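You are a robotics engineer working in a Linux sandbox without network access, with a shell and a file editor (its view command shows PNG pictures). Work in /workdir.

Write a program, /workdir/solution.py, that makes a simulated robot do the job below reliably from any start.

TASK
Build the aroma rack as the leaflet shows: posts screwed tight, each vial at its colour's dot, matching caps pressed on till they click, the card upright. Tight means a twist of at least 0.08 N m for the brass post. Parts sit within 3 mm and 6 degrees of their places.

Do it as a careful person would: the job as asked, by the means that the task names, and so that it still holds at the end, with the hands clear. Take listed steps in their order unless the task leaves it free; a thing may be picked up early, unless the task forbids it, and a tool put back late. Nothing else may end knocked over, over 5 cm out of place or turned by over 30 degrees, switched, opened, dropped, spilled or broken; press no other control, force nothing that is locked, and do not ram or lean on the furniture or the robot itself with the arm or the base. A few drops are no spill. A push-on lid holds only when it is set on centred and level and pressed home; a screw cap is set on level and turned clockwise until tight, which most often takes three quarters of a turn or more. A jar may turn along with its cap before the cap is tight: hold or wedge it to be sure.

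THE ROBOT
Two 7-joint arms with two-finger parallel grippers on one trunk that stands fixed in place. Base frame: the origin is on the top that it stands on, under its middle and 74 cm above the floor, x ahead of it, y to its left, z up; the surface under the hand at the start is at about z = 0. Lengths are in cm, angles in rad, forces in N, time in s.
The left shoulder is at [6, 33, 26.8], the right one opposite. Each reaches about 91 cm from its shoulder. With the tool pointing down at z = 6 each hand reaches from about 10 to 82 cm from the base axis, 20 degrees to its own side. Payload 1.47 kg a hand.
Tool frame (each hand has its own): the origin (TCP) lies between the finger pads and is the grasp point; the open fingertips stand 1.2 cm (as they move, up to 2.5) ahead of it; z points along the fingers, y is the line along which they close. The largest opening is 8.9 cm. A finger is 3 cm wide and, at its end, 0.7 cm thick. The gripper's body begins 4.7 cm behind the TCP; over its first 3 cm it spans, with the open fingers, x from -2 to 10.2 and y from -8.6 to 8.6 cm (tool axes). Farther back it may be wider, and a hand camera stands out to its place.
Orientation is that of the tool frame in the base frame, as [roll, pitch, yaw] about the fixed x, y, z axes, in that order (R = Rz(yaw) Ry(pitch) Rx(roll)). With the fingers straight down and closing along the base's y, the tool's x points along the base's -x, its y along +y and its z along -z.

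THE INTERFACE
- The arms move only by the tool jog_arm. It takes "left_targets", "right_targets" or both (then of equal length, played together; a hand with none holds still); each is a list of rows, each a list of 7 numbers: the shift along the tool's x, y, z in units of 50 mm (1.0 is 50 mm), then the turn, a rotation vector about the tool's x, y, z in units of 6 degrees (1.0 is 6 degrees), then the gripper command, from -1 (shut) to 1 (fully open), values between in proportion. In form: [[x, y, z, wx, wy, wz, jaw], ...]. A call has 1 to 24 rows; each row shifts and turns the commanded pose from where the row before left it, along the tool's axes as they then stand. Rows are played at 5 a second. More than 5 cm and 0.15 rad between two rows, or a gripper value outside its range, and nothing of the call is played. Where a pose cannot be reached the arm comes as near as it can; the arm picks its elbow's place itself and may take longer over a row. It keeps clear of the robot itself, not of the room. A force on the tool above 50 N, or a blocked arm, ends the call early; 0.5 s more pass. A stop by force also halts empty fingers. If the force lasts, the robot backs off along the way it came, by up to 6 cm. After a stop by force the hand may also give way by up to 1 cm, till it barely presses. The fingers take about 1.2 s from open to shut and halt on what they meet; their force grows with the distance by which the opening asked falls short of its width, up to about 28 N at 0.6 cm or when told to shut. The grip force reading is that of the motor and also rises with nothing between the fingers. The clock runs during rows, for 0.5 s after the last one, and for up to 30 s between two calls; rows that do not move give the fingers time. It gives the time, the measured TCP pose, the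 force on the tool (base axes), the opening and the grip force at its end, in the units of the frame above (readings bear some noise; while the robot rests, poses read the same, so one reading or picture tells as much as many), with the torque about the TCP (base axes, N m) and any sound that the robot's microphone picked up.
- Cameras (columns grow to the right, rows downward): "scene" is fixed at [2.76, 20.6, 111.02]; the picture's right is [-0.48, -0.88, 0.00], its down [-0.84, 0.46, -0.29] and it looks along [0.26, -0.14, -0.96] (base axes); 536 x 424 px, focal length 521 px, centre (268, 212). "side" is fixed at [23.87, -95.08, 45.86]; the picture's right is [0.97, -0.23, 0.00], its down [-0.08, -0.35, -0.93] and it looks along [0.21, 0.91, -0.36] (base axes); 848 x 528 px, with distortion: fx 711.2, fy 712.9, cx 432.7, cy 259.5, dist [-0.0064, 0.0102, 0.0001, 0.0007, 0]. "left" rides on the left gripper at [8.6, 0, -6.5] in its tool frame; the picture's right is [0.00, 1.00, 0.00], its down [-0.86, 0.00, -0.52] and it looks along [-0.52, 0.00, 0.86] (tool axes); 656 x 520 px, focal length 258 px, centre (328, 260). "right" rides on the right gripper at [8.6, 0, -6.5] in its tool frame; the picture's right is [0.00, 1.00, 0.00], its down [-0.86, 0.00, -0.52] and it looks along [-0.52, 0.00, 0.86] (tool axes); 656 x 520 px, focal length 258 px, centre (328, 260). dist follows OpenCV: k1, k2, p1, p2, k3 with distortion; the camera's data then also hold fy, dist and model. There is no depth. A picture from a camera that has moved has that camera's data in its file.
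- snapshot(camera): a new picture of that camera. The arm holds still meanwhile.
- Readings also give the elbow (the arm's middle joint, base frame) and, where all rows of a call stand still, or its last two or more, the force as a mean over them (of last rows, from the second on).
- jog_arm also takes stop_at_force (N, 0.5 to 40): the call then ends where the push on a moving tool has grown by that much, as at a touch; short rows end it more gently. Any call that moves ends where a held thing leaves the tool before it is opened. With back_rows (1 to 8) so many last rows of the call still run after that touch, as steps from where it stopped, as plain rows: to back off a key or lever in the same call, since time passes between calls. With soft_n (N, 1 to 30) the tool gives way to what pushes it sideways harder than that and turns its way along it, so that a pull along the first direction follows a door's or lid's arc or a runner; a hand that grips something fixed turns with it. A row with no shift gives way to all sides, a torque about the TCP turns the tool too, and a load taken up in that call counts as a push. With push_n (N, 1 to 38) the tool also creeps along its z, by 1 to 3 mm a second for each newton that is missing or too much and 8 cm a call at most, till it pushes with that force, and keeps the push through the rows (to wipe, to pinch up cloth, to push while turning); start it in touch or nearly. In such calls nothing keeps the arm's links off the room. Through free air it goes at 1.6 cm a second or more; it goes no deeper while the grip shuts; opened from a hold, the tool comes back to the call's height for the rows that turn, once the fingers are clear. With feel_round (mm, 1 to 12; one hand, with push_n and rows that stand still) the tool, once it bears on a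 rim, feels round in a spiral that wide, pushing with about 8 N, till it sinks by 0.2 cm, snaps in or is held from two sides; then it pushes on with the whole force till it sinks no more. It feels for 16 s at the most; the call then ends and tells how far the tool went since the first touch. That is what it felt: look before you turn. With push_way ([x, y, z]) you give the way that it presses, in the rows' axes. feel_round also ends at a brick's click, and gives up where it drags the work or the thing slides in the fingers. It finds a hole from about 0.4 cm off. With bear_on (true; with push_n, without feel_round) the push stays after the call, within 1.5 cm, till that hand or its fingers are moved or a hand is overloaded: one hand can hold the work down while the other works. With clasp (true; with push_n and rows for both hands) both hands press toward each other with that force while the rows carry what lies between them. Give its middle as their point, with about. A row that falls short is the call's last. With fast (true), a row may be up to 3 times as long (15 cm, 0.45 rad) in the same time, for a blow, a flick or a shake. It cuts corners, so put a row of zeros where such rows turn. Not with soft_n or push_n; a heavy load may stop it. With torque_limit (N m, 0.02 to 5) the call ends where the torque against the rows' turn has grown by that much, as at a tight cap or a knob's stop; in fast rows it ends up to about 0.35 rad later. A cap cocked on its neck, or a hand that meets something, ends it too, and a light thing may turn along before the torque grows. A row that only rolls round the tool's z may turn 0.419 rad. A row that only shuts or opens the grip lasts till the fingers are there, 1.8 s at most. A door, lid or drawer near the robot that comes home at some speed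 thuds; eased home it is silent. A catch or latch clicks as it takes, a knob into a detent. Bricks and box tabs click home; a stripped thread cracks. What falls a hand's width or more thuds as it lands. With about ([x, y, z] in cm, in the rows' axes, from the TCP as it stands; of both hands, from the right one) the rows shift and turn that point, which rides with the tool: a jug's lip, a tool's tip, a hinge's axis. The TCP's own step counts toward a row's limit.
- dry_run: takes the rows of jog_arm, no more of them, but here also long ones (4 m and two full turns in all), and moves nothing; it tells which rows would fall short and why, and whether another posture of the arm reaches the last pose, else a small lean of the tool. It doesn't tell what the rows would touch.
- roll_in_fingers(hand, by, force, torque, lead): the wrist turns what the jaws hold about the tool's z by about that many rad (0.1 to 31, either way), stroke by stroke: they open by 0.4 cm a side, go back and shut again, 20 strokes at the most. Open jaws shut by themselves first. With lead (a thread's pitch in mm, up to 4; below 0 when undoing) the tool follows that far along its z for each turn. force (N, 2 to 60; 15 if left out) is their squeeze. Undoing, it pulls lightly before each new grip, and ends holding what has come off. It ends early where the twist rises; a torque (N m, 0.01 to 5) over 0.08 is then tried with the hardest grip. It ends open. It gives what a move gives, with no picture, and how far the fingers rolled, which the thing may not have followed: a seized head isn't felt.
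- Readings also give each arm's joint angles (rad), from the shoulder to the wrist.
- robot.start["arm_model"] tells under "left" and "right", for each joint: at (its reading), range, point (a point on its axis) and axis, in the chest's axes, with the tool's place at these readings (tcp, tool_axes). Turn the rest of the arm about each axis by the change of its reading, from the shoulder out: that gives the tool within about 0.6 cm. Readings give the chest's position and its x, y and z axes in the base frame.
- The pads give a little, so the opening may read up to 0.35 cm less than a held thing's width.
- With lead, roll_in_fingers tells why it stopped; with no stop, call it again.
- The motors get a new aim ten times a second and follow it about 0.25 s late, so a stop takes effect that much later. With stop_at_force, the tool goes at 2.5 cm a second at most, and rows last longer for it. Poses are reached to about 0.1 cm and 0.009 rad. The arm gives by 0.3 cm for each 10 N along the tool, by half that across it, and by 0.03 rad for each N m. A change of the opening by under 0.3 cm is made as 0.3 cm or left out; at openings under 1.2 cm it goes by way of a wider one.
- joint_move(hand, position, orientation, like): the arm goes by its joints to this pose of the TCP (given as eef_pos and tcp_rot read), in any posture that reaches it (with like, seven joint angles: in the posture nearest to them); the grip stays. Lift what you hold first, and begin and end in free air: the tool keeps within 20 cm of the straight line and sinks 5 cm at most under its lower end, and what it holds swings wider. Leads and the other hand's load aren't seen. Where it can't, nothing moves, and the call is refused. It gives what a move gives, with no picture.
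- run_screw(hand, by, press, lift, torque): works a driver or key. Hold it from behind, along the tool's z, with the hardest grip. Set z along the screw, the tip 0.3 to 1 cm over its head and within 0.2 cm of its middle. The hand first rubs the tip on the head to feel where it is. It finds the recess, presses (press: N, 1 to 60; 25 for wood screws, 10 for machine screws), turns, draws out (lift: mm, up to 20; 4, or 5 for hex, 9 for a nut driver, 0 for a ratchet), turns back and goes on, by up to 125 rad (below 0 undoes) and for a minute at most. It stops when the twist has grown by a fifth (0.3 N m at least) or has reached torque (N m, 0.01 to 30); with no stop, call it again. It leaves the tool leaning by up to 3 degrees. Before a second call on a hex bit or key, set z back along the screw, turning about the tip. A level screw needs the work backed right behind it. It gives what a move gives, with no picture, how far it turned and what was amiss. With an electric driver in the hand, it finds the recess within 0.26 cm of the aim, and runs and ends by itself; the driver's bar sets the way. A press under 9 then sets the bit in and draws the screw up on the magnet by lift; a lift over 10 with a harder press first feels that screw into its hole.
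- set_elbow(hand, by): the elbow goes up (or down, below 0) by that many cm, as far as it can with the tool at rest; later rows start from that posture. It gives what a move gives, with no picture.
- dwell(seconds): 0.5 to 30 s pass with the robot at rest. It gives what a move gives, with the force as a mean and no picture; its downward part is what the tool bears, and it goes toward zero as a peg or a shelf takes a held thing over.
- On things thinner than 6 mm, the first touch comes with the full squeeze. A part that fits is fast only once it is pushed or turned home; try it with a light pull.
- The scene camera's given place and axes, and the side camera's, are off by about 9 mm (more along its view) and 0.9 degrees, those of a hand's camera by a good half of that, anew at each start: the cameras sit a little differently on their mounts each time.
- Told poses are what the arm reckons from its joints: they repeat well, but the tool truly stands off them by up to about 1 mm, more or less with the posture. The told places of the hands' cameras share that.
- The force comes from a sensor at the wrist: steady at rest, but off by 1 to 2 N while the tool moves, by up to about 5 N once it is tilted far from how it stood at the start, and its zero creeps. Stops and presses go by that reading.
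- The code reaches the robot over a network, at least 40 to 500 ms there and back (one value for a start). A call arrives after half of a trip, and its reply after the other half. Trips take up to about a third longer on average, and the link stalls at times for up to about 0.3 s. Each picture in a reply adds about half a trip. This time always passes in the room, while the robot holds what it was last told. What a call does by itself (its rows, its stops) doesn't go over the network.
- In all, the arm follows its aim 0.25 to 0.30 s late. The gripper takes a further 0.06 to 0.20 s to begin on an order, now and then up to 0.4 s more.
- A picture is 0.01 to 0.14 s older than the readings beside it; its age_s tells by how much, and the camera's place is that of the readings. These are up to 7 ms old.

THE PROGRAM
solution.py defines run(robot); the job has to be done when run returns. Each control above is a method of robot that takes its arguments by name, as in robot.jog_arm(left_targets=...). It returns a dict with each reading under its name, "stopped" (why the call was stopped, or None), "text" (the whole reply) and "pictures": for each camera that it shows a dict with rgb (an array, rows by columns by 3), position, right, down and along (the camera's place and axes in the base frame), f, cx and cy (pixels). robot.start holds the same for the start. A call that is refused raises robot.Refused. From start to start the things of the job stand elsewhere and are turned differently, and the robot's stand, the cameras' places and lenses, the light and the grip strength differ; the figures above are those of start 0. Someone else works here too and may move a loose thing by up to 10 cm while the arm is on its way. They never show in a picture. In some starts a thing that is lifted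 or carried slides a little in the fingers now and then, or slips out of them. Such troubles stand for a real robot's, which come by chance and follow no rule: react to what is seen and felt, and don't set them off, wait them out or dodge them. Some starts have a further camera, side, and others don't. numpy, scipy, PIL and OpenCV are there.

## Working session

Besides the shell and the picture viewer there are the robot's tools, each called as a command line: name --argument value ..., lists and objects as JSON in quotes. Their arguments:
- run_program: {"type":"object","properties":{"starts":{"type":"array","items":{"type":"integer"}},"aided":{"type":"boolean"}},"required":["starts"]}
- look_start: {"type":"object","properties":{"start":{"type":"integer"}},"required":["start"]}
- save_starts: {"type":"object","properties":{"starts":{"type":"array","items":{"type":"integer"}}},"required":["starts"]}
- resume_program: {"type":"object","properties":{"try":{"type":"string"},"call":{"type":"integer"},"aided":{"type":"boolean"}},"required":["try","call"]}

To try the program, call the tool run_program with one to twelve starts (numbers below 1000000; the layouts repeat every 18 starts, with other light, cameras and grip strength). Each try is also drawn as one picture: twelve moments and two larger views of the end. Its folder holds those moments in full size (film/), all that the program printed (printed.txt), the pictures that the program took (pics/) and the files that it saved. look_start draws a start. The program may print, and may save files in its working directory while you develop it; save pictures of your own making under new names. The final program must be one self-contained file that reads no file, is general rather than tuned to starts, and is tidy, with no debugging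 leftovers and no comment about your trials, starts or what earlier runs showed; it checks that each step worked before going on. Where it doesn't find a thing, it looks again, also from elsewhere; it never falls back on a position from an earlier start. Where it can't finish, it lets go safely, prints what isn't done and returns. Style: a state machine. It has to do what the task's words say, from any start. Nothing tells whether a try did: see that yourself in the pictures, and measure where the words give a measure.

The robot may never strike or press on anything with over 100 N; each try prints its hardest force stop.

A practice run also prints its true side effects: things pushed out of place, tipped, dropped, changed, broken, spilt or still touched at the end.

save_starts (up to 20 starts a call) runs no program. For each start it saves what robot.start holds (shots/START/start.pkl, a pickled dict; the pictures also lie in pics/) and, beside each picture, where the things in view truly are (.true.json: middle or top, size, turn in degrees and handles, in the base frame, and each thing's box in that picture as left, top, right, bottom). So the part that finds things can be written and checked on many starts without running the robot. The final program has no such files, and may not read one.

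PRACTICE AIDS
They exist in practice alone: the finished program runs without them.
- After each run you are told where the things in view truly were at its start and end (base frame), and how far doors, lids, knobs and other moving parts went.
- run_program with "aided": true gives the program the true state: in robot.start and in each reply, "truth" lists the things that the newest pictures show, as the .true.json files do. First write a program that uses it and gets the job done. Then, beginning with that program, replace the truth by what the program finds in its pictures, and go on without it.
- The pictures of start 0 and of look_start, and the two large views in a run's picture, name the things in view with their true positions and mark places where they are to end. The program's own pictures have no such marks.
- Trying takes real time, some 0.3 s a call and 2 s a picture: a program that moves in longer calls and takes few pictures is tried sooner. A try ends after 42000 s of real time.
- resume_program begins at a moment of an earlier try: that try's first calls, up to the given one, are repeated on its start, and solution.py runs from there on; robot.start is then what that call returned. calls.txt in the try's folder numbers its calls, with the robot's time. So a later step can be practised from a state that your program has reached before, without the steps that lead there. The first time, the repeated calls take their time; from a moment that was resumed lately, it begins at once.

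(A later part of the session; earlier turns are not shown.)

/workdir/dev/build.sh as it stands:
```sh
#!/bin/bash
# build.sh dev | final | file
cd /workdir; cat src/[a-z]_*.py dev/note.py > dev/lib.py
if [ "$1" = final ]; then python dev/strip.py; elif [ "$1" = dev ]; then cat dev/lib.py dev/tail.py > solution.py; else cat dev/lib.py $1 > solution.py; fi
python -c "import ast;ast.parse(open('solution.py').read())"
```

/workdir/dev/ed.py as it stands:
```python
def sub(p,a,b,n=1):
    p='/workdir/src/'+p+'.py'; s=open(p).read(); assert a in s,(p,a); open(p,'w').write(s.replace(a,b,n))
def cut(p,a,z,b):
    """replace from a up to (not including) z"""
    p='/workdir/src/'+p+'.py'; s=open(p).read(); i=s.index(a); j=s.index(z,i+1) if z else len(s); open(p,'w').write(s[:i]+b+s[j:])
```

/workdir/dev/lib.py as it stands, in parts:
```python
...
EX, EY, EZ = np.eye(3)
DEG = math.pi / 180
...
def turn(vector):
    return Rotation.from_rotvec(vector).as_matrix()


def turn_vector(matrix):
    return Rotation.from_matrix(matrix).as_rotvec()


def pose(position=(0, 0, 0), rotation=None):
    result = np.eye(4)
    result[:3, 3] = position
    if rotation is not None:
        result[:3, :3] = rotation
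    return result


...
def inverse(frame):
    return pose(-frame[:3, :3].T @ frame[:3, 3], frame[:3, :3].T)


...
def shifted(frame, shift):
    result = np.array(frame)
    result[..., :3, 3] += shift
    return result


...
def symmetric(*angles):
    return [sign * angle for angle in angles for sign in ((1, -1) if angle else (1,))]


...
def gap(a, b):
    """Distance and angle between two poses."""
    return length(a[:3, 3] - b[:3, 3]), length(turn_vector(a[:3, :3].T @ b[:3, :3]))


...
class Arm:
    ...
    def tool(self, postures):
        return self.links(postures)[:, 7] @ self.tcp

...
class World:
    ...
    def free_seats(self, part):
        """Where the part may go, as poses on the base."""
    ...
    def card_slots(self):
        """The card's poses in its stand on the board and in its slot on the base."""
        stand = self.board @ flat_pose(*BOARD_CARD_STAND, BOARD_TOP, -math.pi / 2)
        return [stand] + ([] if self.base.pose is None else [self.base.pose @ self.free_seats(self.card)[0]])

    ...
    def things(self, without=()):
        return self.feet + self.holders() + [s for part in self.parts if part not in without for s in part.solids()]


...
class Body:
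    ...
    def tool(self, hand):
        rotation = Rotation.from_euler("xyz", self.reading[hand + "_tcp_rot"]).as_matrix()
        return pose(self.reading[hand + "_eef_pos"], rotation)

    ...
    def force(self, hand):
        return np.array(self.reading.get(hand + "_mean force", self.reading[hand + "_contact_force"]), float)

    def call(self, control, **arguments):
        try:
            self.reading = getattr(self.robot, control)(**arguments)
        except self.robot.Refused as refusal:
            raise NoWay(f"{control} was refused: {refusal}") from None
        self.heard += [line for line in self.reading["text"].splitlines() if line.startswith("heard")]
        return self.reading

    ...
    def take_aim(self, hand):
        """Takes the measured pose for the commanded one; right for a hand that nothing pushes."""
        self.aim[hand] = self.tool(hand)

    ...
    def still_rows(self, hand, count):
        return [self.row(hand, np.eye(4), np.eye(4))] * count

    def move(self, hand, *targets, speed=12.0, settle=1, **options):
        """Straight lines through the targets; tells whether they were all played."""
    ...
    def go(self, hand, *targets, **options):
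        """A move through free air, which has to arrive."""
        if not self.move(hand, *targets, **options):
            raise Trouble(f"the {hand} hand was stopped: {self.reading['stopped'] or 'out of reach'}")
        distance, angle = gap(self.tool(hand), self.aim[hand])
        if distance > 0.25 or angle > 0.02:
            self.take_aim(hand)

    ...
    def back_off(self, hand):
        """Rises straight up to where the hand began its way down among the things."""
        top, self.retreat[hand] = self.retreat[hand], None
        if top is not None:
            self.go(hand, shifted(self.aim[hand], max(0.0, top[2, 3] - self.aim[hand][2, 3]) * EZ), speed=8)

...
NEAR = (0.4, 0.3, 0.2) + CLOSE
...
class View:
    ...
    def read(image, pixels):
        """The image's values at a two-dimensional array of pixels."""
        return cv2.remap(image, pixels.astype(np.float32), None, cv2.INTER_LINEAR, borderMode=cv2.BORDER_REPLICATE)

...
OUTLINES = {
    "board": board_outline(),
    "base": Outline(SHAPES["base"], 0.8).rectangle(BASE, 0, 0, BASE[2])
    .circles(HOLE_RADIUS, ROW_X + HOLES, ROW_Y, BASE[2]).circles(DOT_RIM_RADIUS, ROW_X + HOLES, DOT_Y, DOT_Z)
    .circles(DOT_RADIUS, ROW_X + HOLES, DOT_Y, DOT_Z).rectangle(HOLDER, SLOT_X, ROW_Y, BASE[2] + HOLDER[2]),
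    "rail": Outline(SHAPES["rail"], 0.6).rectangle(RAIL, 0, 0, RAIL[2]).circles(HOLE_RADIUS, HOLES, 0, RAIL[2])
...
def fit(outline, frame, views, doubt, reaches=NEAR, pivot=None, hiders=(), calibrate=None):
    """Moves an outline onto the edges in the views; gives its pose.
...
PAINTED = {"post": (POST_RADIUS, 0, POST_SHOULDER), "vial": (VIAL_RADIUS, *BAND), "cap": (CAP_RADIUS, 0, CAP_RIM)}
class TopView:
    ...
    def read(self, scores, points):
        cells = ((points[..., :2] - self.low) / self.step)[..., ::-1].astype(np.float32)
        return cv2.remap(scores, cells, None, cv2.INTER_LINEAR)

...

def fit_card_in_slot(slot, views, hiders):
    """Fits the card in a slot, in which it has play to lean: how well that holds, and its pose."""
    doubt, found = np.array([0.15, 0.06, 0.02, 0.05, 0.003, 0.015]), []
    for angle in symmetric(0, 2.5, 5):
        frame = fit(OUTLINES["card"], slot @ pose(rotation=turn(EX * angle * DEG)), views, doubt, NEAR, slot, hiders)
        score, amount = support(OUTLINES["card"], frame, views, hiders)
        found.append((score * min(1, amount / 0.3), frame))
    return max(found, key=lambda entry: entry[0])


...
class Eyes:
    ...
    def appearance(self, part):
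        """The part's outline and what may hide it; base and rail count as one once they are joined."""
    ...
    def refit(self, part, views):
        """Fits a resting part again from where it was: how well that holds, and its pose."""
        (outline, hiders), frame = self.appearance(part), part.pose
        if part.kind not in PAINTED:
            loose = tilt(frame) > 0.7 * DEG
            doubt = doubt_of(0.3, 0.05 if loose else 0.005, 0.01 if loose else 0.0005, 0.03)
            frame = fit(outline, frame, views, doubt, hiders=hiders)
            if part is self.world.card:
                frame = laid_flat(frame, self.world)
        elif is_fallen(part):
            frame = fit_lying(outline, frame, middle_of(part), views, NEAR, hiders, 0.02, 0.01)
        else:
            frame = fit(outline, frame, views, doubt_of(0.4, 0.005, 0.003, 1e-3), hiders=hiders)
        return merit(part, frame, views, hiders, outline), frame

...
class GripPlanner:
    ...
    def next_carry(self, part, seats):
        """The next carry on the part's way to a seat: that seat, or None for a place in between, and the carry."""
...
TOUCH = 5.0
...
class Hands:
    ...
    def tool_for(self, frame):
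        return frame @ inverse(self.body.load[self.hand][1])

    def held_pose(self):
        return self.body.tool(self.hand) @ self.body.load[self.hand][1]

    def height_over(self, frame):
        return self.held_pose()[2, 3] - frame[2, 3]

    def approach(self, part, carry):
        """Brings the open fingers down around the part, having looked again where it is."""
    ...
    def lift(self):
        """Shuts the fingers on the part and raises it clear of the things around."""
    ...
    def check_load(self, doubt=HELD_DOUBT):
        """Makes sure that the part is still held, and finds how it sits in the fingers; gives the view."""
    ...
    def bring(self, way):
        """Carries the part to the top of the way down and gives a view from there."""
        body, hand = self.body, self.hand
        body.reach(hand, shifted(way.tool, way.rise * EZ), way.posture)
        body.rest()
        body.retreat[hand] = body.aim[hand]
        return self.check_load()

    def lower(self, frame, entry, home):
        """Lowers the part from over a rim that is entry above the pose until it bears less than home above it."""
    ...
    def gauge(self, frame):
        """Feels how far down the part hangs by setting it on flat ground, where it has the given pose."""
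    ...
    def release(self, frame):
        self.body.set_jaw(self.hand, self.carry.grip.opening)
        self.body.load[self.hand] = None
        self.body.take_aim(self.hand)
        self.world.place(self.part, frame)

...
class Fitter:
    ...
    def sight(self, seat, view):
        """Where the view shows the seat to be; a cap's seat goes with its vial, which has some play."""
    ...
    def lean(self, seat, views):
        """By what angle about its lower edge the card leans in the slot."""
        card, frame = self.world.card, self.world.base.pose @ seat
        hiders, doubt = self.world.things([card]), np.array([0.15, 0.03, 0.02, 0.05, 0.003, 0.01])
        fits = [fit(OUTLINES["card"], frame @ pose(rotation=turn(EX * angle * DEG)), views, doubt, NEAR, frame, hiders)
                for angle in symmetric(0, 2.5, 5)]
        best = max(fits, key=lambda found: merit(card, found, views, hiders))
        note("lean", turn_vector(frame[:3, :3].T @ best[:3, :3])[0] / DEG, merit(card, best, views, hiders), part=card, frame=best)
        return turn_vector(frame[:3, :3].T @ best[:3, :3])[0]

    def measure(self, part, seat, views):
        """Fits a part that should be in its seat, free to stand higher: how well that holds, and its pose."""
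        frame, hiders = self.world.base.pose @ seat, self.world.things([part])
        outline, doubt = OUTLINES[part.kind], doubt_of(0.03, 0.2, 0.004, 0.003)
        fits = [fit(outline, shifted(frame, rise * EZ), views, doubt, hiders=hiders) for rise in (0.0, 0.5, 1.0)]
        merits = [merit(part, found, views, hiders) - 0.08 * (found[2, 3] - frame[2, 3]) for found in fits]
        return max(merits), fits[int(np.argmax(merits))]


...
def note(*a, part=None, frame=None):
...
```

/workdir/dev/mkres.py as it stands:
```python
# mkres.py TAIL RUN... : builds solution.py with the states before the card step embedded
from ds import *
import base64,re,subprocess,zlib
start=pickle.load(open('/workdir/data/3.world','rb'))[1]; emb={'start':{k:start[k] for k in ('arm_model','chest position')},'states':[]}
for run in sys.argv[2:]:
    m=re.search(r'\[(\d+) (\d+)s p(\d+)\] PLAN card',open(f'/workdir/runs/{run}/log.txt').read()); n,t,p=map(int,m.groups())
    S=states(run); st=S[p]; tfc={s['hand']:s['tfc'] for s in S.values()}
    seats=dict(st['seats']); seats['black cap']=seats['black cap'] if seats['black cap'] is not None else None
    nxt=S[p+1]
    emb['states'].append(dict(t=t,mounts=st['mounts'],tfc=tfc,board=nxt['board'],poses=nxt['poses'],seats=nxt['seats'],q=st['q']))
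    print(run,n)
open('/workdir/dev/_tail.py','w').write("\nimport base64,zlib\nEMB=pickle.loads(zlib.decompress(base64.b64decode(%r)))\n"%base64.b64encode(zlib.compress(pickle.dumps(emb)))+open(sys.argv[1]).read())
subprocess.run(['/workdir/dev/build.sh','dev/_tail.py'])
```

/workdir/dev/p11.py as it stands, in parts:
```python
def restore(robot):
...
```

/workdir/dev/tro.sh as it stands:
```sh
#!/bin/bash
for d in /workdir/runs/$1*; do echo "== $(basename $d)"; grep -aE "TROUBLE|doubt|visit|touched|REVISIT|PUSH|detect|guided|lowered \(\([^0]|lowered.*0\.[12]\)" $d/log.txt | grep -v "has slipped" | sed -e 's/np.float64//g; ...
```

```bash
cd /workdir; for r in 042_start418 030_start397 029_start392 029_start383; do echo "== $r"; awk '/PLAN card/{f=1} f' runs/$r/log.txt | sed -e 's/np.float64//g; s/; the commanded.*//; s/was stopped: stopped[^:]*:/:/; s/  */ /g' | cut -c1-170 | head -34; done; sed -n 1,127p src/b_arm.py >/dev/null; cat src/e_body.py
```

```text
== 042_start418
[515 1174s p148] PLAN card seat right 0.74 0.00 0.29 6.00 
[520 1186s p149] confirm card 0.58 [-0.05 0.04 0. ] | err [ 0.09 -0.08 0.03] tilt 0 est 0.2
[523 1192s p150] confirm card 0.53 [-0.01 -0. 0. ] | err [ 0.08 -0.08 0.03] tilt 0 est 0.2
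[524 1194s p150] grip 0.29 24.60 [0.81 0.21 0.53] 
[525 1194s p151] in hand 0.49 [-0.01 -0.05 0. ] [ 0.1 -0. -0.06] 0.29 | err [ 0.04 -0.05 0.06] tilt 0 est 0.1 true in hand [ 0.11 -0.05 3.45]
[528 1198s p152] in hand 0.48 [-0. -0.01 0. ] [ 0.04 -0.01 -0.02] 0.23 | err [ 0.04 -0.05 0.06] tilt 0 est 0.1 true in hand [ 0.12 -0.07 3.45]
[531 1202s p153] in hand 0.64 [ 0. 0.01 -0.01] [-0.05 0.03 0.05] 0.23 | err [0.06 0.01 0.04] tilt 0 est 0.3 true in hand [ 0.03 -0.07 3.44]
[531 1202s p153] confirm base 0.77 [0.09 0.1 0. ] | err [ 0.12 0.03 -0.54] tilt 0 est 0.3
[532 1209s p153] gauged -0.04 right joints allow a turn about the tool's z of: [4.712, -3.142] 
[535 1213s p154] in hand 0.55 [-0. -0.01 0.03] [ 0.04 -0.04 -0.01] 0.23 | err [0.06 0.02 0.1 ] tilt 0 est 0.4 true in hand [ 0.05 -0.1 3.48]
[535 1213s p154] confirm base 0.48 [-0. 0. 0.] | err [ 0.11 0.03 -0.54] tilt 0 est 0.3
[537 1216s p154] lowered ((0.0), (0.0)) [0.03 0.04 1.09] [ 0.7 -0.1 0.1] right joints allow a turn about the tool's z of: [4.887, -3.142] 
[538 1216s p155] in hand 0.46 [-0. -0. 0.01] [ 0.01 -0.02 -0.01] 0.23 | err [ 0.08 -0. 0.04] tilt 1 est 0.5 true in hand [ 0.05 -0.06 3.44]
[541 1221s p155] lowered ((0.1), (0.0)) [ 0.01 -0.01 1.05] [1. 0. 0.] right joints allow a turn about the tool's z of: [4.887, -3.142] 
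[542 1221s p156] in hand 0.42 [-0. -0. 0.] [ 0.01 -0.01 -0.01] 0.23 | err [0.03 0.02 0.01] tilt 0 est 0.3 true in hand [ 0.06 -0.05 3.41]
[545 1226s p156] lowered ((-0.1), (0.0)) [0.03 0.02 1.12] [1.3 0.8 0.6] right joints allow a turn about the tool's z of: [4.887, -3.142] 
[546 1226s p157] in hand 0.56 [-0. 0. 0.] [-0.01 -0.02 -0.01] 0.23 | err [0.04 0.02 0.1 ] tilt 0 est 0.3 true in hand [ 0.03 -0.08 3.48]
[549 1231s p157] lowered ((0.0), (0.1)) [-0.06 0.05 0.99] [ 0.7 0.3 -0.1] right joints allow a turn about the tool's z of: [4.887, -3.142] 
[550 1231s p158] in hand 0.44 [-0. -0. -0.] [ 0.02 -0.01 -0. ] 0.23 | err [0.04 0.02 0.09] tilt 1 est 0.5 true in hand [ 0.03 -0.07 3.45]
[553 1236s p158] lowered ((0.0), (-0.1)) [ 0.07 -0.01 1.08] [0.9 0. 0.9] right joints allow a turn about the tool's z of: [4.887, -3.142] 
[554 1236s p159] in hand 0.47 [-0. -0. 0.] [ 0.02 -0.02 -0. ] 0.23 | err [ 0.03 -0.04 0.02] tilt 0 est 0.2 true in hand [ 0.06 -0.03 3.44]
[557 1241s p159] lowered ((0.2), (0.0)) [-0.08 -0.03 1.11] [ 1.2 -0.4 0.8] right joints allow a turn about the tool's z of: [4.887, -3.142] 
[558 1241s p160] in hand 0.44 [ 0. 0. -0.] [-0. 0.01 0. ] 0.23 | err [0.06 0.04 0.06] tilt 0 est 0.4 true in hand [ 0.01 -0.06 3.47]
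[561 1245s p160] lowered ((-0.2), (0.0)) [0.03 0. 1.17] [ 0.9 -0.3 1.3] right joints allow a turn about the tool's z of: [4.887, -3.142] 
[562 1245s p161] in hand 0.59 [-0. -0. -0.01] [ 0. -0. -0.01] 0.23 | err [-0.01 -0.03 0.05] tilt 0 est 0.3 true in hand [0.07 0.02 3.43]
[565 1250s p161] lowered ((0.0), (0.2)) [ 0.04 -0.02 1.21] [ 1.1 -0.4 0.7] right joints allow a turn about the tool's z of: [4.887, -3.142] 
[566 1250s p162] in hand 0.62 [-0. -0. 0.01] [ 0.01 -0.01 0.01] 0.23 | err [-0.02 -0.02 0.08] tilt 0 est 0.5 true in hand [0.06 0.01 3.46]
[569 1256s p162] lowered ((0.0), (-0.2)) [ 0.04 0.01 -0.01] [ 1.8 -0.4 1.2] right joints allow a turn about the tool's z of: [4.712, -2.967] 
[572 1258s p163] lean 2.45 0.56 | err [-0.05 0. 0.04] tilt 0 est 2.2
[573 1261s p163] guided 0.41 
[577 1266s p164] lean 2.45 0.57 | err [-0.06 0.03 0.04] tilt 0 est 2.2
[579 1269s p164] guided 0.41 
[583 1274s p165] lean 2.46 0.57 | err [-0.06 0.04 0.04] tilt 0 est 2.2
[585 1278s p165] guided 0.41 
== 030_start397
[595 1196s p173] PLAN card seat right 0.88 0.00 0.31 6.00 
[597 1198s p173] REFUSED left from [ 1.05 -0.19 -0.49 1.92 0.03 1.23 -0.01] like [ 1.6 0.2 -1.7 0.7 0. 1.7 0. ] at [49.16 27.82 74.39] other [ 1.62 0.19 -1.68 0.7 -0.03 1
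[603 1208s p174] confirm card 0.77 [-0.06 -0.08 -0. ] | err [0.02 0. 0.01] tilt 0 est 0.5
[606 1214s p175] confirm card 0.70 [-0.01 0.01 -0. ] | err [0.01 0.01 0.01] tilt 0 est 0.5
[608 1217s p175] grip 0.24 24.70 [0.24 0.77 0.41] 
[609 1217s p176] in hand 0.68 [-0. 0.08 0. ] [-0.07 -0.03 0.14] 0.24 | err [-0.08 -0.03 0.01] tilt 0 est 0.5 true in hand [-0.08 0.02 3.44]
[612 1220s p177] in hand 0.85 [-0. 0.01 0. ] [-0.05 -0.02 0.01] 0.24 | err [0.01 0. 0. ] tilt 0 est 0.5 true in hand [-0.09 -0.08 3.46]
[615 1227s p178] in hand 0.88 [-0. -0. 0.01] [ 0. -0.02 -0.08] 0.24 | err [ 0.09 0.05 -0. ] tilt 0 est 0.3 true in hand [-0.1 0.1 3.41]
[615 1227s p178] confirm base 0.77 [ 0.12 -0.05 -0. ] | err [ 0.12 -0.02 -0.56] tilt 0 est 0.1
[616 1234s p178] gauged -0.04 right joints allow a turn about the tool's z of: [0.524, -6.283] 
[619 1237s p179] in hand 0.90 [-0. -0. 0.01] [ 0.01 -0.01 -0.04] 0.24 | err [0.04 0.01 0.06] tilt 0 est 0.3 true in hand [-0.16 0.06 3.43]
[619 1237s p179] confirm base 0.53 [ 0.02 -0.01 -0. ] | err [ 0.14 -0.04 -0.56] tilt 0 est 0.1
[621 1240s p179] lowered ((0.0), (0.0)) [ 0.02 -0.04 1.09] [0.2 0.1 0.6] right joints allow a turn about the tool's z of: [0.524, -6.283] 
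[622 1240s p180] in hand 0.89 [-0. 0. 0.01] [-0.01 -0.01 -0.02] 0.24 | err [0.05 0.06 0.07] tilt 0 est 0.3 true in hand [-0.1 0.03 3.47]
[625 1245s p180] lowered ((0.1), (0.0)) [0.01 0.01 0.99] [0.4 0.7 0.2] right joints allow a turn about the tool's z of: [0.524, -6.283] 
[626 1245s p181] in hand 0.87 [-0. 0. 0.01] [-0.01 -0.01 -0.01] 0.24 | err [0.03 0. 0.09] tilt 0 est 0.3 true in hand [-0.15 0.03 3.48]
[629 1249s p181] lowered ((-0.1), (0.0)) [0.03 0.03 1.11] [0.3 0.7 1. ] right joints allow a turn about the tool's z of: [0.524, -6.283] 
[630 1249s p182] in hand 0.93 [ 0. -0. 0.] [0.01 0. 0. ] 0.24 | err [0.08 0.02 0.01] tilt 1 est 0.6 true in hand [-0.12 0.11 3.41]
[633 1254s p182] lowered ((0.0), (0.1)) [-0. -0.02 1.09] [0.6 0.5 0.7] right joints allow a turn about the tool's z of: [0.524, -6.283] 
[634 1254s p183] in hand 0.91 [ 0. -0. 0.] [0.01 0. 0.01] 0.24 | err [0.11 0.07 0.01] tilt 0 est 0.5 true in hand [-0.1 0.11 3.39]
[637 1258s p183] lowered ((0.0), (-0.1)) [-0.06 0.01 1.11] [0.4 0.1 1.3] right joints allow a turn about the tool's z of: [0.524, -6.283] 
[638 1258s p184] in hand 0.93 [ 0. -0. -0.01] [-0. 0.01 0.01] 0.24 | err [0.03 0.01 0.02] tilt 0 est 0.3 true in hand [-0.14 0.03 3.41]
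[641 1263s p184] lowered ((0.2), (0.0)) [ 0.06 0.05 -0.06] [0.4 0.5 1.1] right joints allow a turn about the tool's z of: [0.524, -6.283] 
[644 1266s p185] lean -5.29 0.67 | err [0.01 0.11 0.04] tilt 5 est 5.2
[645 1268s p185] guided 0.40 
[649 1272s p186] lean 5.02 0.70 | err [0.1 0.13 0.04] tilt 5 est 5.1
[651 1275s p186] guided 0.40 
[655 1280s p187] lean 4.98 0.69 | err [0.1 0.07 0.04] tilt 5 est 5.1
[657 1282s p187] guided 0.40 
[661 1287s p188] lean 4.98 0.69 | err [0.1 0.05 0.04] tilt 5 est 5.1
[663 1290s p188] guided 0.40 
[667 1294s p189] lean -5.29 0.71 | err [0. 0.1 0.04] tilt 5 est 5.2
[669 1297s p189] guided 0.44 
[673 1302s p190] lean -5.23 0.68 | err [0.01 0.11 0.04] tilt 5 est 5.1
== 029_start392
[583 1280s p166] PLAN card seat right 0.83 0.00 0.33 6.00 
[586 1286s p167] confirm card 0.66 [-0.06 0.06 -0. ] | err [0.01 0.05 0.08] tilt 0 est 0.6
[589 1292s p168] confirm card 0.57 [-0. 0.01 -0. ] | err [0. 0.06 0.08] tilt 0 est 0.6
[591 1295s p168] grip 0.23 24.60 [0.19 1.05 0.27] 
[592 1295s p169] in hand 0.66 [-0. 0.03 -0. ] [0.08 0.01 0.04] 0.23 | err [ 0.08 -0.01 0.07] tilt 1 est 0.6 true in hand [ 0.05 -0.09 3.51]
[595 1299s p170] in hand 0.57 [-0.01 -0. -0.02] [ 0.01 -0.05 -0.03] 0.23 | err [0.06 0.07 0.16] tilt 1 est 0.6 true in hand [-0.05 -0.09 3.57]
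[598 1302s p171] in hand 0.65 [-0. 0.01 -0.01] [-0.06 -0. 0.03] 0.23 | err [ 0.02 -0. 0.11] tilt 0 est 0.3 true in hand [ 0.02 -0. 3.52]
[598 1302s p171] confirm base 0.81 [ 0.04 -0.03 0. ] | err [ 0.06 -0.05 -0.5 ] tilt 0 est 0.3
[599 1310s p171] gauged 0.04 right joints allow a turn about the tool's z of: [4.363, -3.316] 
[602 1313s p172] in hand 0.69 [-0. 0. -0.01] [-0.01 -0.04 0.02] 0.23 | err [-0.03 0.05 0.11] tilt 0 est 0.2 true in hand [-0.05 0.02 3.55]
[602 1313s p172] confirm base 0.49 [-0.03 0.04 -0. ] | err [ 0.03 -0. -0.5 ] tilt 0 est 0.3
[604 1317s p172] lowered ((0.0), (0.0)) [-0.08 -0.01 1.14] [-0.3 1.1 0.8] right joints allow a turn about the tool's z of: [4.538, -3.316] 
[605 1317s p173] in hand 0.63 [-0. -0. -0.01] [ 0.04 -0.04 -0. ] 0.23 | err [-0.04 0.01 0.13] tilt 0 est 0.0 true in hand [0. 0.04 3.55]
[608 1322s p173] lowered ((0.1), (0.0)) [0.02 0.02 1.05] [-0.1 0.8 0.1] right joints allow a turn about the tool's z of: [4.538, -3.316] 
[609 1322s p174] in hand 0.61 [-0. -0. -0.01] [ 0.02 -0.03 0.01] 0.23 | err [0. 0.04 0.07] tilt 1 est 0.5 true in hand [-0.03 -0.03 3.45]
[612 1326s p174] lowered ((-0.1), (0.0)) [0.04 0.03 1.2 ] [-0.2 2.5 1.4] right joints allow a turn about the tool's z of: [4.538, -3.316] 
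[613 1326s p175] in hand 0.71 [-0. 0. -0.01] [-0.01 -0.04 0. ] 0.23 | err [ 0.03 -0.03 0.18] tilt 1 est 0.5 true in hand [ 0.04 -0.04 3.59]
[616 1331s p175] lowered ((0.0), (0.1)) [ 0.04 -0.09 1.26] [-0.1 0.7 0.8] right joints allow a turn about the tool's z of: [4.538, -3.316] 
[617 1331s p176] in hand 0.73 [-0. 0. -0.] [-0.02 -0.03 0.02] 0.23 | err [0.05 0.05 0.16] tilt 0 est 0.2 true in hand [-0.02 -0.08 3.54]
[620 1336s p176] lowered ((0.0), (-0.1)) [-0.02 0.06 0.04] [0.1 0.7 1.1] right joints allow a turn about the tool's z of: [4.538, -3.316] 
[623 1339s p177] lean 4.97 0.67 | err [ 0.07 -0.03 0.07] tilt 5 est 4.7
[624 1341s p177] guided 0.39 
[628 1346s p178] lean 1.94 0.64 | err [-0.02 0.05 0.09] tilt 0 est 1.7
[630 1349s p178] guided 0.39 
[634 1354s p179] lean 1.94 0.66 | err [-0.03 -0.01 0.09] tilt 0 est 1.7
[636 1357s p179] guided 0.39 
[640 1362s p180] lean 0.23 0.65 | err [ 0.07 -0.04 0.09] tilt 0 est 0.1
[642 1365s p181] confirm base 0.83 [ 0.01 -0.04 0. ] | err [ 0.04 -0.04 -0.5 ] tilt 0 est 0.3
[642 1365s p181] verify 0.71 [-0. -0. -0.05] | err [ 0.07 -0.13 0.04] tilt 0 est 0.3
[642 1365s p181] lean 0.22 0.75 | err [ 0.07 -0.07 0.09] tilt 0 est 0.1
[648 1374s p183] confirm base 0.76 [ 0.05 0.05 -0. ] | err [ 0.09 0.01 -0.5 ] tilt 0 est 0.3
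[648 1374s p183] inspect rail 0.66 0.80 [ 0.02 0.04 -0.03] | err [0.12 0.05 0.02] tilt 0 est 0.4
[648 1374s p183] inspect red cap 0.90 0.91 [-0.05 -0.05 0.22] | err [0.03 0.06 0.33] tilt 0 est 0.2
[648 1374s p183] inspect yellow cap 0.99 0.76 [ 0.01 -0.05 0.02] | err [0.01 0.05 0.13] tilt 0 est 0.5
== 029_start383
[518 1035s p145] PLAN card seat right 1.30 0.00 0.30 6.00 
[521 1040s p146] confirm card 0.79 [ 0.06 -0.04 -0. ] | err [ 0.02 -0.07 0.04] tilt 0 est 0.4
[524 1045s p147] confirm card 0.73 [-0. -0.02 -0. ] | err [ 0.01 -0.09 0.04] tilt 0 est 0.4
[525 1046s p147] grip 0.23 24.80 [0.5 0.5 0.16] 
[526 1046s p148] in hand 0.82 [-0. -0.06 0. ] [ 0.13 0.03 -0.07] 0.23 | err [ 0.03 -0.1 0.03] tilt 0 est 0.6 true in hand [0.08 0.03 3.47]
[529 1049s p149] in hand 0.66 [ 0. 0.01 -0. ] [-0.02 0.04 0.05] 0.23 | err [ 0.03 -0.13 0.01] tilt 0 est 0.6 true in hand [ 0.1 -0.02 3.46]
[532 1052s p150] in hand 0.79 [0. 0.01 0. ] [-0.05 0.03 0.04] 0.23 | err [-0.02 -0.08 0.01] tilt 0 est 0.3 true in hand [0.06 0.06 3.44]
[532 1052s p150] confirm base 0.76 [-0.01 -0. -0. ] | err [ 0.03 -0.08 -0.52] tilt 0 est 0.3
[533 1059s p150] gauged 0.32 right joints allow a turn about the tool's z of: [3.491, -1.745] 
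[536 1062s p151] in hand 0.85 [-0. -0.01 0.02] [ 0.05 -0.01 -0.01] 0.23 | err [-0. -0.1 0.01] tilt 0 est 0.2 true in hand [0.09 0.02 3.77]
[536 1062s p151] confirm base 0.47 [ 0.04 0.03 -0. ] | err [ 0.07 -0.05 -0.52] tilt 0 est 0.3
[538 1065s p151] lowered ((0.0), (0.0)) [-0.06 0.03 1.09] [ 0.9 0.7 -0.2] right joints allow a turn about the tool's z of: [4.363, -3.142] 
[539 1065s p152] in hand 0.90 [-0. -0. 0.02] [ 0.01 -0.02 -0.01] 0.23 | err [ 0.06 -0.1 0. ] tilt 0 est 0.2 true in hand [ 0.09 -0.03 3.84]
[542 1069s p152] lowered ((0.1), (0.0)) [-0.05 -0. 1.08] [0.4 0.3 0.6] right joints allow a turn about the tool's z of: [4.363, -3.142] 
[543 1069s p153] in hand 0.87 [-0. 0. 0.02] [-0.01 -0.02 -0. ] 0.23 | err [-0.02 -0.14 0.04] tilt 0 est 0.3 true in hand [0.13 0.06 3.85]
[546 1073s p153] lowered ((-0.1), (0.0)) [0.12 0.02 1.09] [0.6 0.9 0. ] right joints allow a turn about the tool's z of: [4.538, -3.142] 
[547 1073s p154] in hand 0.94 [-0. 0. 0.02] [-0.01 -0.02 -0. ] 0.23 | err [ 0.01 -0.13 -0.02] tilt 1 est 0.9 true in hand [0.13 0.03 3.78]
[550 1078s p154] lowered ((0.0), (0.1)) [-0.08 -0. -0.08] [0. 0.7 0.9] right joints allow a turn about the tool's z of: [4.189, -3.142] 
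[553 1080s p155] lean 0.18 0.74 | err [ 0.04 -0.08 0.07] tilt 0 est 0.1
[555 1083s p156] confirm base 0.72 [-0.05 -0.06 -0. ] | err [ 0.02 -0.11 -0.52] tilt 0 est 0.3
[555 1083s p156] verify 0.89 [ 0.02 0.01 -0.06] | err [ 0. -0.18 0.01] tilt 0 est 0.3
[555 1083s p156] lean 0.03 0.89 | err [-0. -0.09 0.08] tilt 0 est 0.3
[561 1090s p158] confirm base 0.68 [0. 0.02 0. ] | err [ 0.03 -0.09 -0.52] tilt 0 est 0.3
[561 1090s p158] inspect rail 0.65 0.76 [0.04 0.03 0.05] | err [-0.01 -0.06 0.08] tilt 0 est 0.5
[561 1090s p158] inspect red cap 0.90 0.83 [-0.09 -0.06 -0.01] | err [ 0.05 -0.05 0.07] tilt 0 est 0.2
[561 1090s p158] inspect yellow cap 0.99 0.69 [-0.01 -0.06 0.06] | err [ 0.05 -0.06 0.14] tilt 0 est 0.5
[561 1090s p158] inspect green cap 0.99 0.79 [-0.05 -0.04 0.07] | err [ 0.03 -0.13 0.15] tilt 0 est 0.4
[561 1090s p158] inspect purple cap 0.99 0.78 [-0.01 -0.05 0.1 ] | err [-0.02 -0.03 0.18] tilt 0 est 0.4
[561 1090s p158] inspect black cap 0.99 0.76 [ 0.01 -0.03 0.05] | err [ 0.01 -0.02 0.14] tilt 0 est 0.4
[561 1090s p158] inspect card 0.56 0.58 [0.01 0.01 0.01] | err [ 0. -0.16 0.09] tilt 0 est 0.3
[562 1094s p158] END 

# ---------------------------------------------------------------------------------------------
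# Moving
# ---------------------------------------------------------------------------------------------

ROW_SHIFT, ROW_TURN, ROW_TIME, CALL_ROWS = 5.0, 6 * DEG, 0.2, 24


class Body:
    """The robot's controls in terms of poses, with its readings and what each hand holds."""

    def __init__(self, robot, planner):
        self.robot, self.planner = robot, planner
        self.reading, self.heard = robot.start, []
        self.aim = {hand: self.tool(hand) for hand in HANDS}
        self.jaw = {hand: OPEN for hand in HANDS}
        self.load = {hand: None for hand in HANDS}
        self.retreat = {hand: None for hand in HANDS}
        self.trail = {hand: [] for hand in HANDS}

    def tool(self, hand):
        rotation = Rotation.from_euler("xyz", self.reading[hand + "_tcp_rot"]).as_matrix()
        return pose(self.reading[hand + "_eef_pos"], rotation)

    def posture(self, hand):
        return np.array(self.reading[hand + "_joint angles"], float)

    def opening(self, hand):
        return self.reading[hand + "_gripper_width"]

    def force(self, hand):
        return np.array(self.reading.get(hand + "_mean force", self.reading[hand + "_contact_force"]), float)

    def call(self, control, **arguments):
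        try:
            self.reading = getattr(self.robot, control)(**arguments)
        except self.robot.Refused as refusal:
            raise NoWay(f"{control} was refused: {refusal}") from None
        self.heard += [line for line in self.reading["text"].splitlines() if line.startswith("heard")]
        return self.reading

    def rest(self, seconds=0.5):
        self.call("dwell", seconds=seconds)

    def take_aim(self, hand):
        """Takes the measured pose for the commanded one; right for a hand that nothing pushes."""
        self.aim[hand] = self.tool(hand)

    def row(self, hand, start, end):
        step = inverse(start) @ end
        jaw = float(np.clip(2 * self.jaw[hand] / OPEN - 1, -1, 1))
        return [*(step[:3, 3] / ROW_SHIFT).tolist(), *(turn_vector(step[:3, :3]) / ROW_TURN).tolist(), jaw]

    def still_rows(self, hand, count):
        return [self.row(hand, np.eye(4), np.eye(4))] * count

    def move(self, hand, *targets, speed=12.0, settle=1, **options):
        """Straight lines through the targets; tells whether they were all played."""
        poses = [self.aim[hand]]
        for target in targets:
            start = poses[-1]
            distance, angle = gap(start, target)
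            count = max(1, math.ceil(distance / (speed * ROW_TIME)), math.ceil(angle / min(0.14, speed / 60)))
            poses += [between(start, target, (step + 1) / count) for step in range(count)]
        rows = [self.row(hand, a, b) for a, b in zip(poses, poses[1:])] + self.still_rows(hand, settle)
        for first in range(0, len(rows), CALL_ROWS):
            reply = self.call("jog_arm", **{hand + "_targets": rows[first:first + CALL_ROWS]}, **options)
            if reply["stopped"] or "out of reach" in reply["text"]:
                self.take_aim(hand)
                return False
        self.aim[hand] = poses[-1]
        return True

    def go(self, hand, *targets, **options):
        """A move through free air, which has to arrive."""
        if not self.move(hand, *targets, **options):
            raise Trouble(f"the {hand} hand was stopped: {self.reading['stopped'] or 'out of reach'}")
        distance, angle = gap(self.tool(hand), self.aim[hand])
        if distance > 0.25 or angle > 0.02:
            self.take_aim(hand)

    def set_jaw(self, hand, opening):
        self.jaw[hand] = opening
        self.call("jog_arm", **{hand + "_targets": self.still_rows(hand, 2)})
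        return self.opening(hand)

    def back_off(self, hand):
        """Rises straight up to where the hand began its way down among the things."""
        top, self.retreat[hand] = self.retreat[hand], None
        if top is not None:
            self.go(hand, shifted(self.aim[hand], max(0.0, top[2, 3] - self.aim[hand][2, 3]) * EZ), speed=8)

    def swing(self, hand, posture, target=None, halvings=2):
        """One joint move; where the robot refuses it, it is tried in two halves."""
        tool = self.planner.arms[hand].tool(posture[None])[0] if target is None else target
        angles = Rotation.from_matrix(tool[:3, :3]).as_euler("xyz")
        try:
            reply = self.call("joint_move", hand=hand, position=tool[:3, 3].tolist(),
                              orientation=angles.tolist(), like=posture.tolist())
        except NoWay:
            if not halvings:
                raise
            self.swing(hand, (self.posture(hand) + posture) / 2, None, halvings - 1)
            return self.swing(hand, posture, target, halvings - 1)
        self.aim[hand] = tool
        if reply["stopped"] or gap(self.tool(hand), tool)[0] > 0.5:
            self.take_aim(hand)
            raise Trouble(f"the {hand} arm was stopped: {reply['stopped']}")

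    def travel(self, hand, goal, target=None):
        """Brings the arm into the goal posture by joint moves, each checked from where it starts."""
        planner, route = self.planner, []
        self.back_off(hand)
        state = max(self.opening(hand), 1.0), self.load[hand], self.posture(OTHER[hand])
        for _ in range(12):
            if not route or not planner.is_free(hand, self.posture(hand), route[0], *state):
                route = planner.route(hand, self.posture(hand), goal, self.trail[hand], *state)
            posture = route.pop(0)
            self.trail[hand].append(self.posture(hand))
            self.swing(hand, posture, None if route else target)
            if not route:
                return
        raise NoWay(f"the {hand} arm does not get into its posture")

    def is_parked(self, hand):
        return self.tool(hand)[2, 3] > 55

    def park(self, hand):
        if not self.is_parked(hand):
            self.travel(hand, PARKED)

    def reach(self, hand, target, posture, opening=None):
        """Parks the other arm and brings the tool to the target in the given posture, with that opening."""
        self.park(OTHER[hand])
        if opening is not None and opening < self.jaw[hand]:
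            self.back_off(hand)
            self.set_jaw(hand, opening)
        self.travel(hand, posture, target)
        if opening is not None:
            self.set_jaw(hand, opening)
```

```bash
cd /workdir/dev; cat > _e.py <<'E'
from ed import *
sub('h_eyes','''        (outline, hiders), frame = self.appearance(part), part.pose
        if part.kind not in PAINTED:
''','''        (outline, hiders), frame = self.appearance(part), part.pose
        for slot in self.world.card_slots() if part.kind == "card" else ():
            distance, angle = gap(slot, frame)
            if distance < 1.0 and angle < 10 * DEG:
                return fit_card_in_slot(slot, views, hiders)
        if part.kind not in PAINTED:
''')
sub('g_find','''def fit_card_in_slot(slot, views, hiders):
    """Fits the card in a slot, in which it has play to lean: how well that holds, and its pose."""
    doubt, found = np.array([0.15, 0.06, 0.02, 0.05, 0.003, 0.015]), []
    for angle in symmetric(0, 2.5, 5):
        frame = fit(OUTLINES["card"], slot @ pose(rotation=turn(EX * angle * DEG)), views, doubt, NEAR, slot, hiders)
''','''def fit_card_in_slot(slot, views, hiders, across=0.06):
    """Fits the card in a slot, in which it has play to lean: how well that holds, and its pose."""
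    doubt, found = np.array([0.15, across, 0.02, 0.05, 0.003, 0.012]), []
    for angle in symmetric(0, 2.5, 5):
        frame = fit(OUTLINES["card"], slot @ pose(rotation=turn(EX * angle * DEG)), views, doubt, NEAR, slot, hiders)
''')
cut('k_fit','''        card, frame = self.world.card, self.world.base.pose @ seat
        hiders, doubt''','    def measure','''        slot = self.world.base.pose @ seat
        score, frame = fit_card_in_slot(slot, views, self.world.things([self.world.card]), across=0.03)
        note("lean", turn_vector(slot[:3, :3].T @ frame[:3, :3])[0] / DEG, score, part=self.world.card, frame=frame)
        return turn_vector(slot[:3, :3].T @ frame[:3, :3])[0]

''')
E
PYTHONPATH=. python _e.py; ./build.sh dev
cat > p12.py <<'E'

exec(open('/dev/null').read())
E
sed -n '1,/^def run/p' p11.py | head -n -1 > p12.py
cat >> p12.py <<'E'
def run(robot):
    job = restore(robot)
    w, body, hands, eyes, part, fitter = job.world, job.body, job.hands, job.eyes, job.world.card, job.fitter
    seat, carry = hands.grips.next_carry(part, w.free_seats(part))
    hands.approach(part, carry); hand = carry.hand; hands.lift()
    view = hands.bring(carry.place)
    frame = fitter.sight(seat, view)
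    hands.gauge(w.base.pose @ shifted(seat, -2.0 * EY))
    body.go(hand, shifted(body.aim[hand], 2.1 * EZ), speed=4)
    body.go(hand, shifted(hands.tool_for(frame), 2.1 * EZ), stop_at_force=TOUCH)
    frame = fitter.sight(seat, hands.check_load())
    for dx, dy in [(0, 0.15), (0, -0.15), (0, 0.25), (0, -0.25), (0.25, 0), (-0.25, 0), (0.2, 0.2), (-0.2, -0.2), (-0.25, 0.15)]:
        goal = hands.tool_for(frame @ pose((dx, dy, 0)))
        body.move(hand, shifted(goal, 1.7 * EZ), speed=3, stop_at_force=TOUCH)
        body.move(hand, shifted(goal, -0.6 * EZ), speed=1.5, stop_at_force=TOUCH)
        h0 = hands.height_over(frame); t0 = body.reading['t']
        if h0 > 0.3:
            body.call('jog_arm', **{hand + '_targets': body.still_rows(hand, 4)}, push_n=8, feel_round=3, push_way=(-body.tool(hand)[2, :3]).tolist())
            body.take_aim(hand)
        note('FEEL', (dx, dy), h0, hands.height_over(frame), (inverse(frame) @ hands.held_pose())[:3, 3], body.reading['t'] - t0, body.force(hand), body.reading['stopped'], [l[:200] for l in body.reading['text'].splitlines() if 'feel' in l or 'felt' in l or 'touch' in l])
        body.go(hand, shifted(body.aim[hand], (2.1 - hands.height_over(frame)) * EZ), speed=3)
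        frame = fitter.sight(seat, hands.check_load())
    hands.lower(frame, 1.18, 0.3)
    hands.release(frame); body.back_off(hand)
E
python mkres.py p12.py 030_start396 030_start411
```

```text
030_start396 540
030_start411 468
```

resume_program --try "030_start396" --call 540 --aided true

```text
start 396: the program ran to its end; ended at 1194 s after 68 calls; force stops 0; side effects: none; picture: runs/043_start396/film.png
truly, at the start (base frame, cm): aroma rack base middle [22.7, 6.3, 2.6], turned 86.0 degrees; holed rail middle [43.6, 14.7, 1.4], turned 56.0 degrees; cherry vial middle [32.0, 32.9, 5.8], turned -91.0 degrees; lemon vial middle [29.1, 39.9, 5.8], turned -91.0 degrees; mint vial middle [39.0, 32.8, 5.8], turned -91.0 degrees; violet vial middle [22.1, 40.1, 5.8], turned -91.0 degrees; pepper vial middle [36.1, 39.8, 5.8], turned -91.0 degrees; key card middle [43.0, -20.3, 5.4], turned -91.0 degrees; brass post middle [19.1, 32.6, 1.7], turned 119.0 degrees; brass post middle [23.6, -17.0, 3.7], turned -91.0 degrees; red vial cap middle [26.2, -29.2, 1.8], turned 84.0 degrees; yellow vial cap middle [31.1, -19.2, 1.8], turned 133.0 degrees; green vial cap middle [35.4, -26.7, 1.8], turned -6.0 degrees; purple vial cap middle [40.0, -14.9, 1.8], turned 88.0 degrees; black vial cap middle [23.0, -22.3, 1.8], turned 154.0 degrees; beige work board middle [34.0, 7.9, 1.6], turned -91.0 degrees
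truly, at the end (base frame, cm): aroma rack base middle [23.3, 8.0, 2.6], turned 88.0 degrees; holed rail middle [22.9, 3.9, 7.8], turned -92.0 degrees; cherry vial middle [22.6, -4.8, 7.0], turned 86.0 degrees; lemon vial middle [22.7, -0.4, 7.0], turned 90.0 degrees; mint vial middle [22.9, 3.9, 7.0], turned -122.0 degrees; violet vial middle [23.1, 8.3, 7.0], turned 160.0 degrees; pepper vial middle [23.2, 12.7, 7.0], turned 56.0 degrees; key card middle [23.4, 22.3, 7.6], turned 88.0 degrees; brass post middle [22.4, -8.6, 5.9], turned 42.0 degrees; brass post middle [23.3, 16.6, 5.9], turned -146.0 degrees; red vial cap middle [22.6, -4.8, 11.6], turned 127.0 degrees; yellow vial cap middle [22.7, -0.4, 11.6], turned -93.0 degrees; green vial cap middle [22.9, 3.9, 11.6], turned -157.0 degrees; purple vial cap middle [23.1, 8.3, 11.6], turned 11.0 degrees; black vial cap middle [23.2, 12.7, 11.6], turned 33.0 degrees; beige work board middle [34.1, 7.9, 1.6], turned -91.0 degrees
```

```bash
cd /workdir; grep -aE "FEEL|confirm card|Trace|Error" runs/043_start396/log.txt runs/043_start396/printed.txt | cut -d: -f2- | sed 's/  */ /g' | cut -c1-420
```

```text
[4 1076s p1] confirm card 0.70 [-0.05 -0.08 -0.01] | err [ 0. -0.02 -0. ] tilt 0 est 0.6
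[7 1081s p2] confirm card 0.67 [ 0.05 -0.01 -0. ] | err [ 0.03 -0.03 -0. ] tilt 0 est 0.3
[21 1107s p6] FEEL (0, 0.15) 0.00 0.00 [-0.02 0.07 0. ] 0.00 [ 0.4 -0.7 1.2] stopped in row 8 (right hand): the force on the tool changed by as much as was asked; the commanded pose now lies on the row's line, as far along as the tool got [] 
[25 1112s p7] FEEL (0, -0.15) -0.04 -0.04 [-0.02 -0.04 -0.04] 0.00 [-0.3 -0.1 0.6] stopped in row 8 (right hand): the force on the tool changed by as much as was asked; the commanded pose now lies on the row's line, as far along as the tool got [] 
[29 1117s p8] FEEL (0, 0.25) -0.03 -0.03 [ 0.02 0.12 -0.03] 0.00 [ 1.8 -0.2 1. ] stopped in row 8 (right hand): the force on the tool changed by as much as was asked; the commanded pose now lies on the row's line, as far along as the tool got [] 
[34 1128s p9] FEEL (0, -0.25) 1.17 -0.08 [ 0.04 0.07 -0.08] 6.20 [ 0.64 -1.51 6.78] stopped in row 4 (right hand): it sank and bears again, or is held from two sides; the commanded pose is now the measured one ['the right tool went since the first touch: [-0.37, -0.02, -1.22]'] 
[39 1140s p10] FEEL (0.25, 0) 1.13 -0.06 [-0.25 -0.38 -0.06] 8.30 [-0.83 -0.93 6.98] stopped in row 4 (right hand): it sank and bears again, or is held from two sides; the commanded pose is now the measured one ['the right tool went since the first touch: [0.41, -0.6, -1.19]'] 
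[44 1152s p11] FEEL (-0.25, 0) 1.11 -0.04 [ 0.05 0.05 -0.04] 6.90 [ 0.44 -1.36 6.96] stopped in row 4 (right hand): it sank and bears again, or is held from two sides; the commanded pose is now the measured one ['the right tool went since the first touch: [-0.14, 0.19, -1.17]'] 
[49 1164s p12] FEEL (0.2, 0.2) 1.17 -0.03 [-0.09 0.03 -0.03] 7.20 [ 0.08 -1.24 6.7 ] stopped in row 4 (right hand): it sank and bears again, or is held from two sides; the commanded pose is now the measured one ['the right tool went since the first touch: [0.25, -0.37, -1.2]'] 
[54 1178s p13] FEEL (-0.2, -0.2) 1.15 -0.07 [ 0.05 -0.08 -0.07] 9.40 [-1.02 0.37 7.05] stopped in row 4 (right hand): it sank and bears again, or is held from two sides; the commanded pose is now the measured one ['the right tool went since the first touch: [0.03, 0.1, -1.21]'] 
[59 1185s p14] FEEL (-0.25, 0.15) 1.09 -0.06 [ 0.04 0.07 -0.06] 2.70 [ 0.57 -0.11 4. ] stopped in row 4 (right hand): it sank and bears again, or is held from two sides; the commanded pose is now the measured one ['the right tool went since the first touch: [0.06, 0.15, -1.07]'] 
```

```bash
cd /workdir; grep -aE "confirm base|in hand" runs/043_start396/log.txt | sed 's/  */ /g' | cut -c1-200; grep -a "PLAN base" runs/030_start396/log.txt; grep -ao "aroma rack base middle[^;]*;" runs/030_start396/*.txt | head
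```

```text
[9 1083s p3] in hand 0.65 [0.01 0.04 0. ] [ 0.2 -0.02 0.1 ] 0.25 | err [-0.01 -0.02 -0.03] tilt 0 est 0.4 true in hand [-0. 0.05 3.47]
[12 1086s p4] in hand 0.63 [-0. -0. 0.02] [ 0.02 -0.04 0.06] 0.25 | err [ 0.01 -0.04 -0.06] tilt 1 est 0.6 true in hand [0.04 0.03 3.44]
[15 1093s p5] in hand 0.73 [ 0. -0.01 0.01] [ 0.04 0.03 -0.01] 0.25 | err [-0.03 0.04 -0.07] tilt 0 est 0.4 true in hand [-0.05 0. 3.47]
[15 1093s p5] confirm base 0.77 [-0.1 0.04 -0. ] | err [-0. 0.06 -0.6 ] tilt 0 est 0.4
[19 1103s p6] in hand 0.73 [-0. -0. 0.02] [ 0.03 -0.02 0. ] 0.25 | err [ 0.01 0.05 -0.07] tilt 1 est 0.6 true in hand [0.02 0.04 3.44]
[19 1103s p6] confirm base 0.46 [-0.01 -0.09 -0. ] | err [-0.01 -0.03 -0.6 ] tilt 0 est 0.4
[23 1108s p7] in hand 0.72 [-0. -0. 0.02] [ 0.02 -0.02 -0. ] 0.25 | err [ 0.01 0.07 -0.06] tilt 1 est 0.5 true in hand [-0. 0.03 3.46]
[23 1108s p7] confirm base 0.49 [-0.04 0.05 -0. ] | err [ 0.05 0.02 -0.6 ] tilt 0 est 0.4
[27 1113s p8] in hand 0.75 [-0. -0. 0.01] [ 0.02 -0.01 -0.01] 0.25 | err [ 0. 0.01 -0.13] tilt 0 est 0.5 true in hand [-0.04 -0. 3.42]
[27 1113s p8] confirm base 0.49 [ 0.07 -0.05 -0. ] | err [ 0.03 -0.03 -0.6 ] tilt 0 est 0.4
[31 1119s p9] in hand 0.72 [-0. -0. 0.01] [ 0. -0. -0.01] 0.25 | err [ 0.01 -0.01 -0.04] tilt 1 est 0.7 true in hand [-0.05 0.02 3.48]
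[31 1119s p9] confirm base 0.50 [-0.09 0.01 -0. ] | err [ 0.04 -0.02 -0.6 ] tilt 0 est 0.4
[36 1129s p10] in hand 0.74 [-0. -0. -0.01] [ 0. -0.02 -0. ] 0.25 | err [ 0. 0.07 -0.03] tilt 0 est 0.1 true in hand [0.02 0.02 3.47]
[36 1129s p10] confirm base 0.49 [-0.01 0.02 -0. ] | err [ 0.03 0. -0.6 ] tilt 0 est 0.4
[41 1142s p11] in hand 0.73 [-0. -0. 0.] [ 0.01 -0.01 -0. ] 0.25 | err [-0.03 -0. -0.07] tilt 1 est 1.4 true in hand [-0.06 -0.04 3.45]
[41 1142s p11] confirm base 0.48 [ 0.24 -0.22 -0. ] | err [ 0.08 -0.01 -0.6 ] tilt 0 est 0.4
[46 1154s p12] in hand 0.72 [ 0. -0. -0.02] [0.01 0.03 0.01] 0.25 | err [-0.01 0.04 -0.06] tilt 0 est 0.2 true in hand [ 0. -0. 3.42]
[46 1154s p12] confirm base 0.50 [-0.02 -0. -0. ] | err [ 0.06 -0.01 -0.6 ] tilt 0 est 0.5
[51 1165s p13] in hand 0.73 [-0. -0. 0.01] [ 0.01 -0.01 -0.01] 0.25 | err [ 0.01 0.02 -0.11] tilt 1 est 1.4 true in hand [-0.03 -0.01 3.43]
[51 1165s p13] confirm base 0.49 [ 0.02 -0.04 -0. ] | err [ 0.07 -0.05 -0.6 ] tilt 0 est 0.5
[56 1179s p14] in hand 0.73 [ 0. -0. -0.02] [ 0.02 0. -0.01] 0.25 | err [ 0.01 0.11 -0.14] tilt 2 est 1.9 true in hand [0.06 0.02 3.37]
[56 1179s p14] confirm base 0.50 [ 0.03 0.01 -0. ] | err [ 0. -0.05 -0.6 ] tilt 0 est 0.5
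[61 1187s p15] in hand 0.72 [ 0. -0. -0.02] [ 0.01 0.04 -0.02] 0.25 | err [-0.02 0.08 -0.11] tilt 1 est 0.6 true in hand [0.02 0. 3.35]
[61 1187s p15] confirm base 0.50 [-0.01 -0.03 -0. ] | err [-0. -0.08 -0.61] tilt 0 est 0.5
[186 304s p56] PLAN base [[-0.    0.    1.  ] [23.09  8.03  0.9 ]] right 1.54 0.00 0.29 6.00 
```

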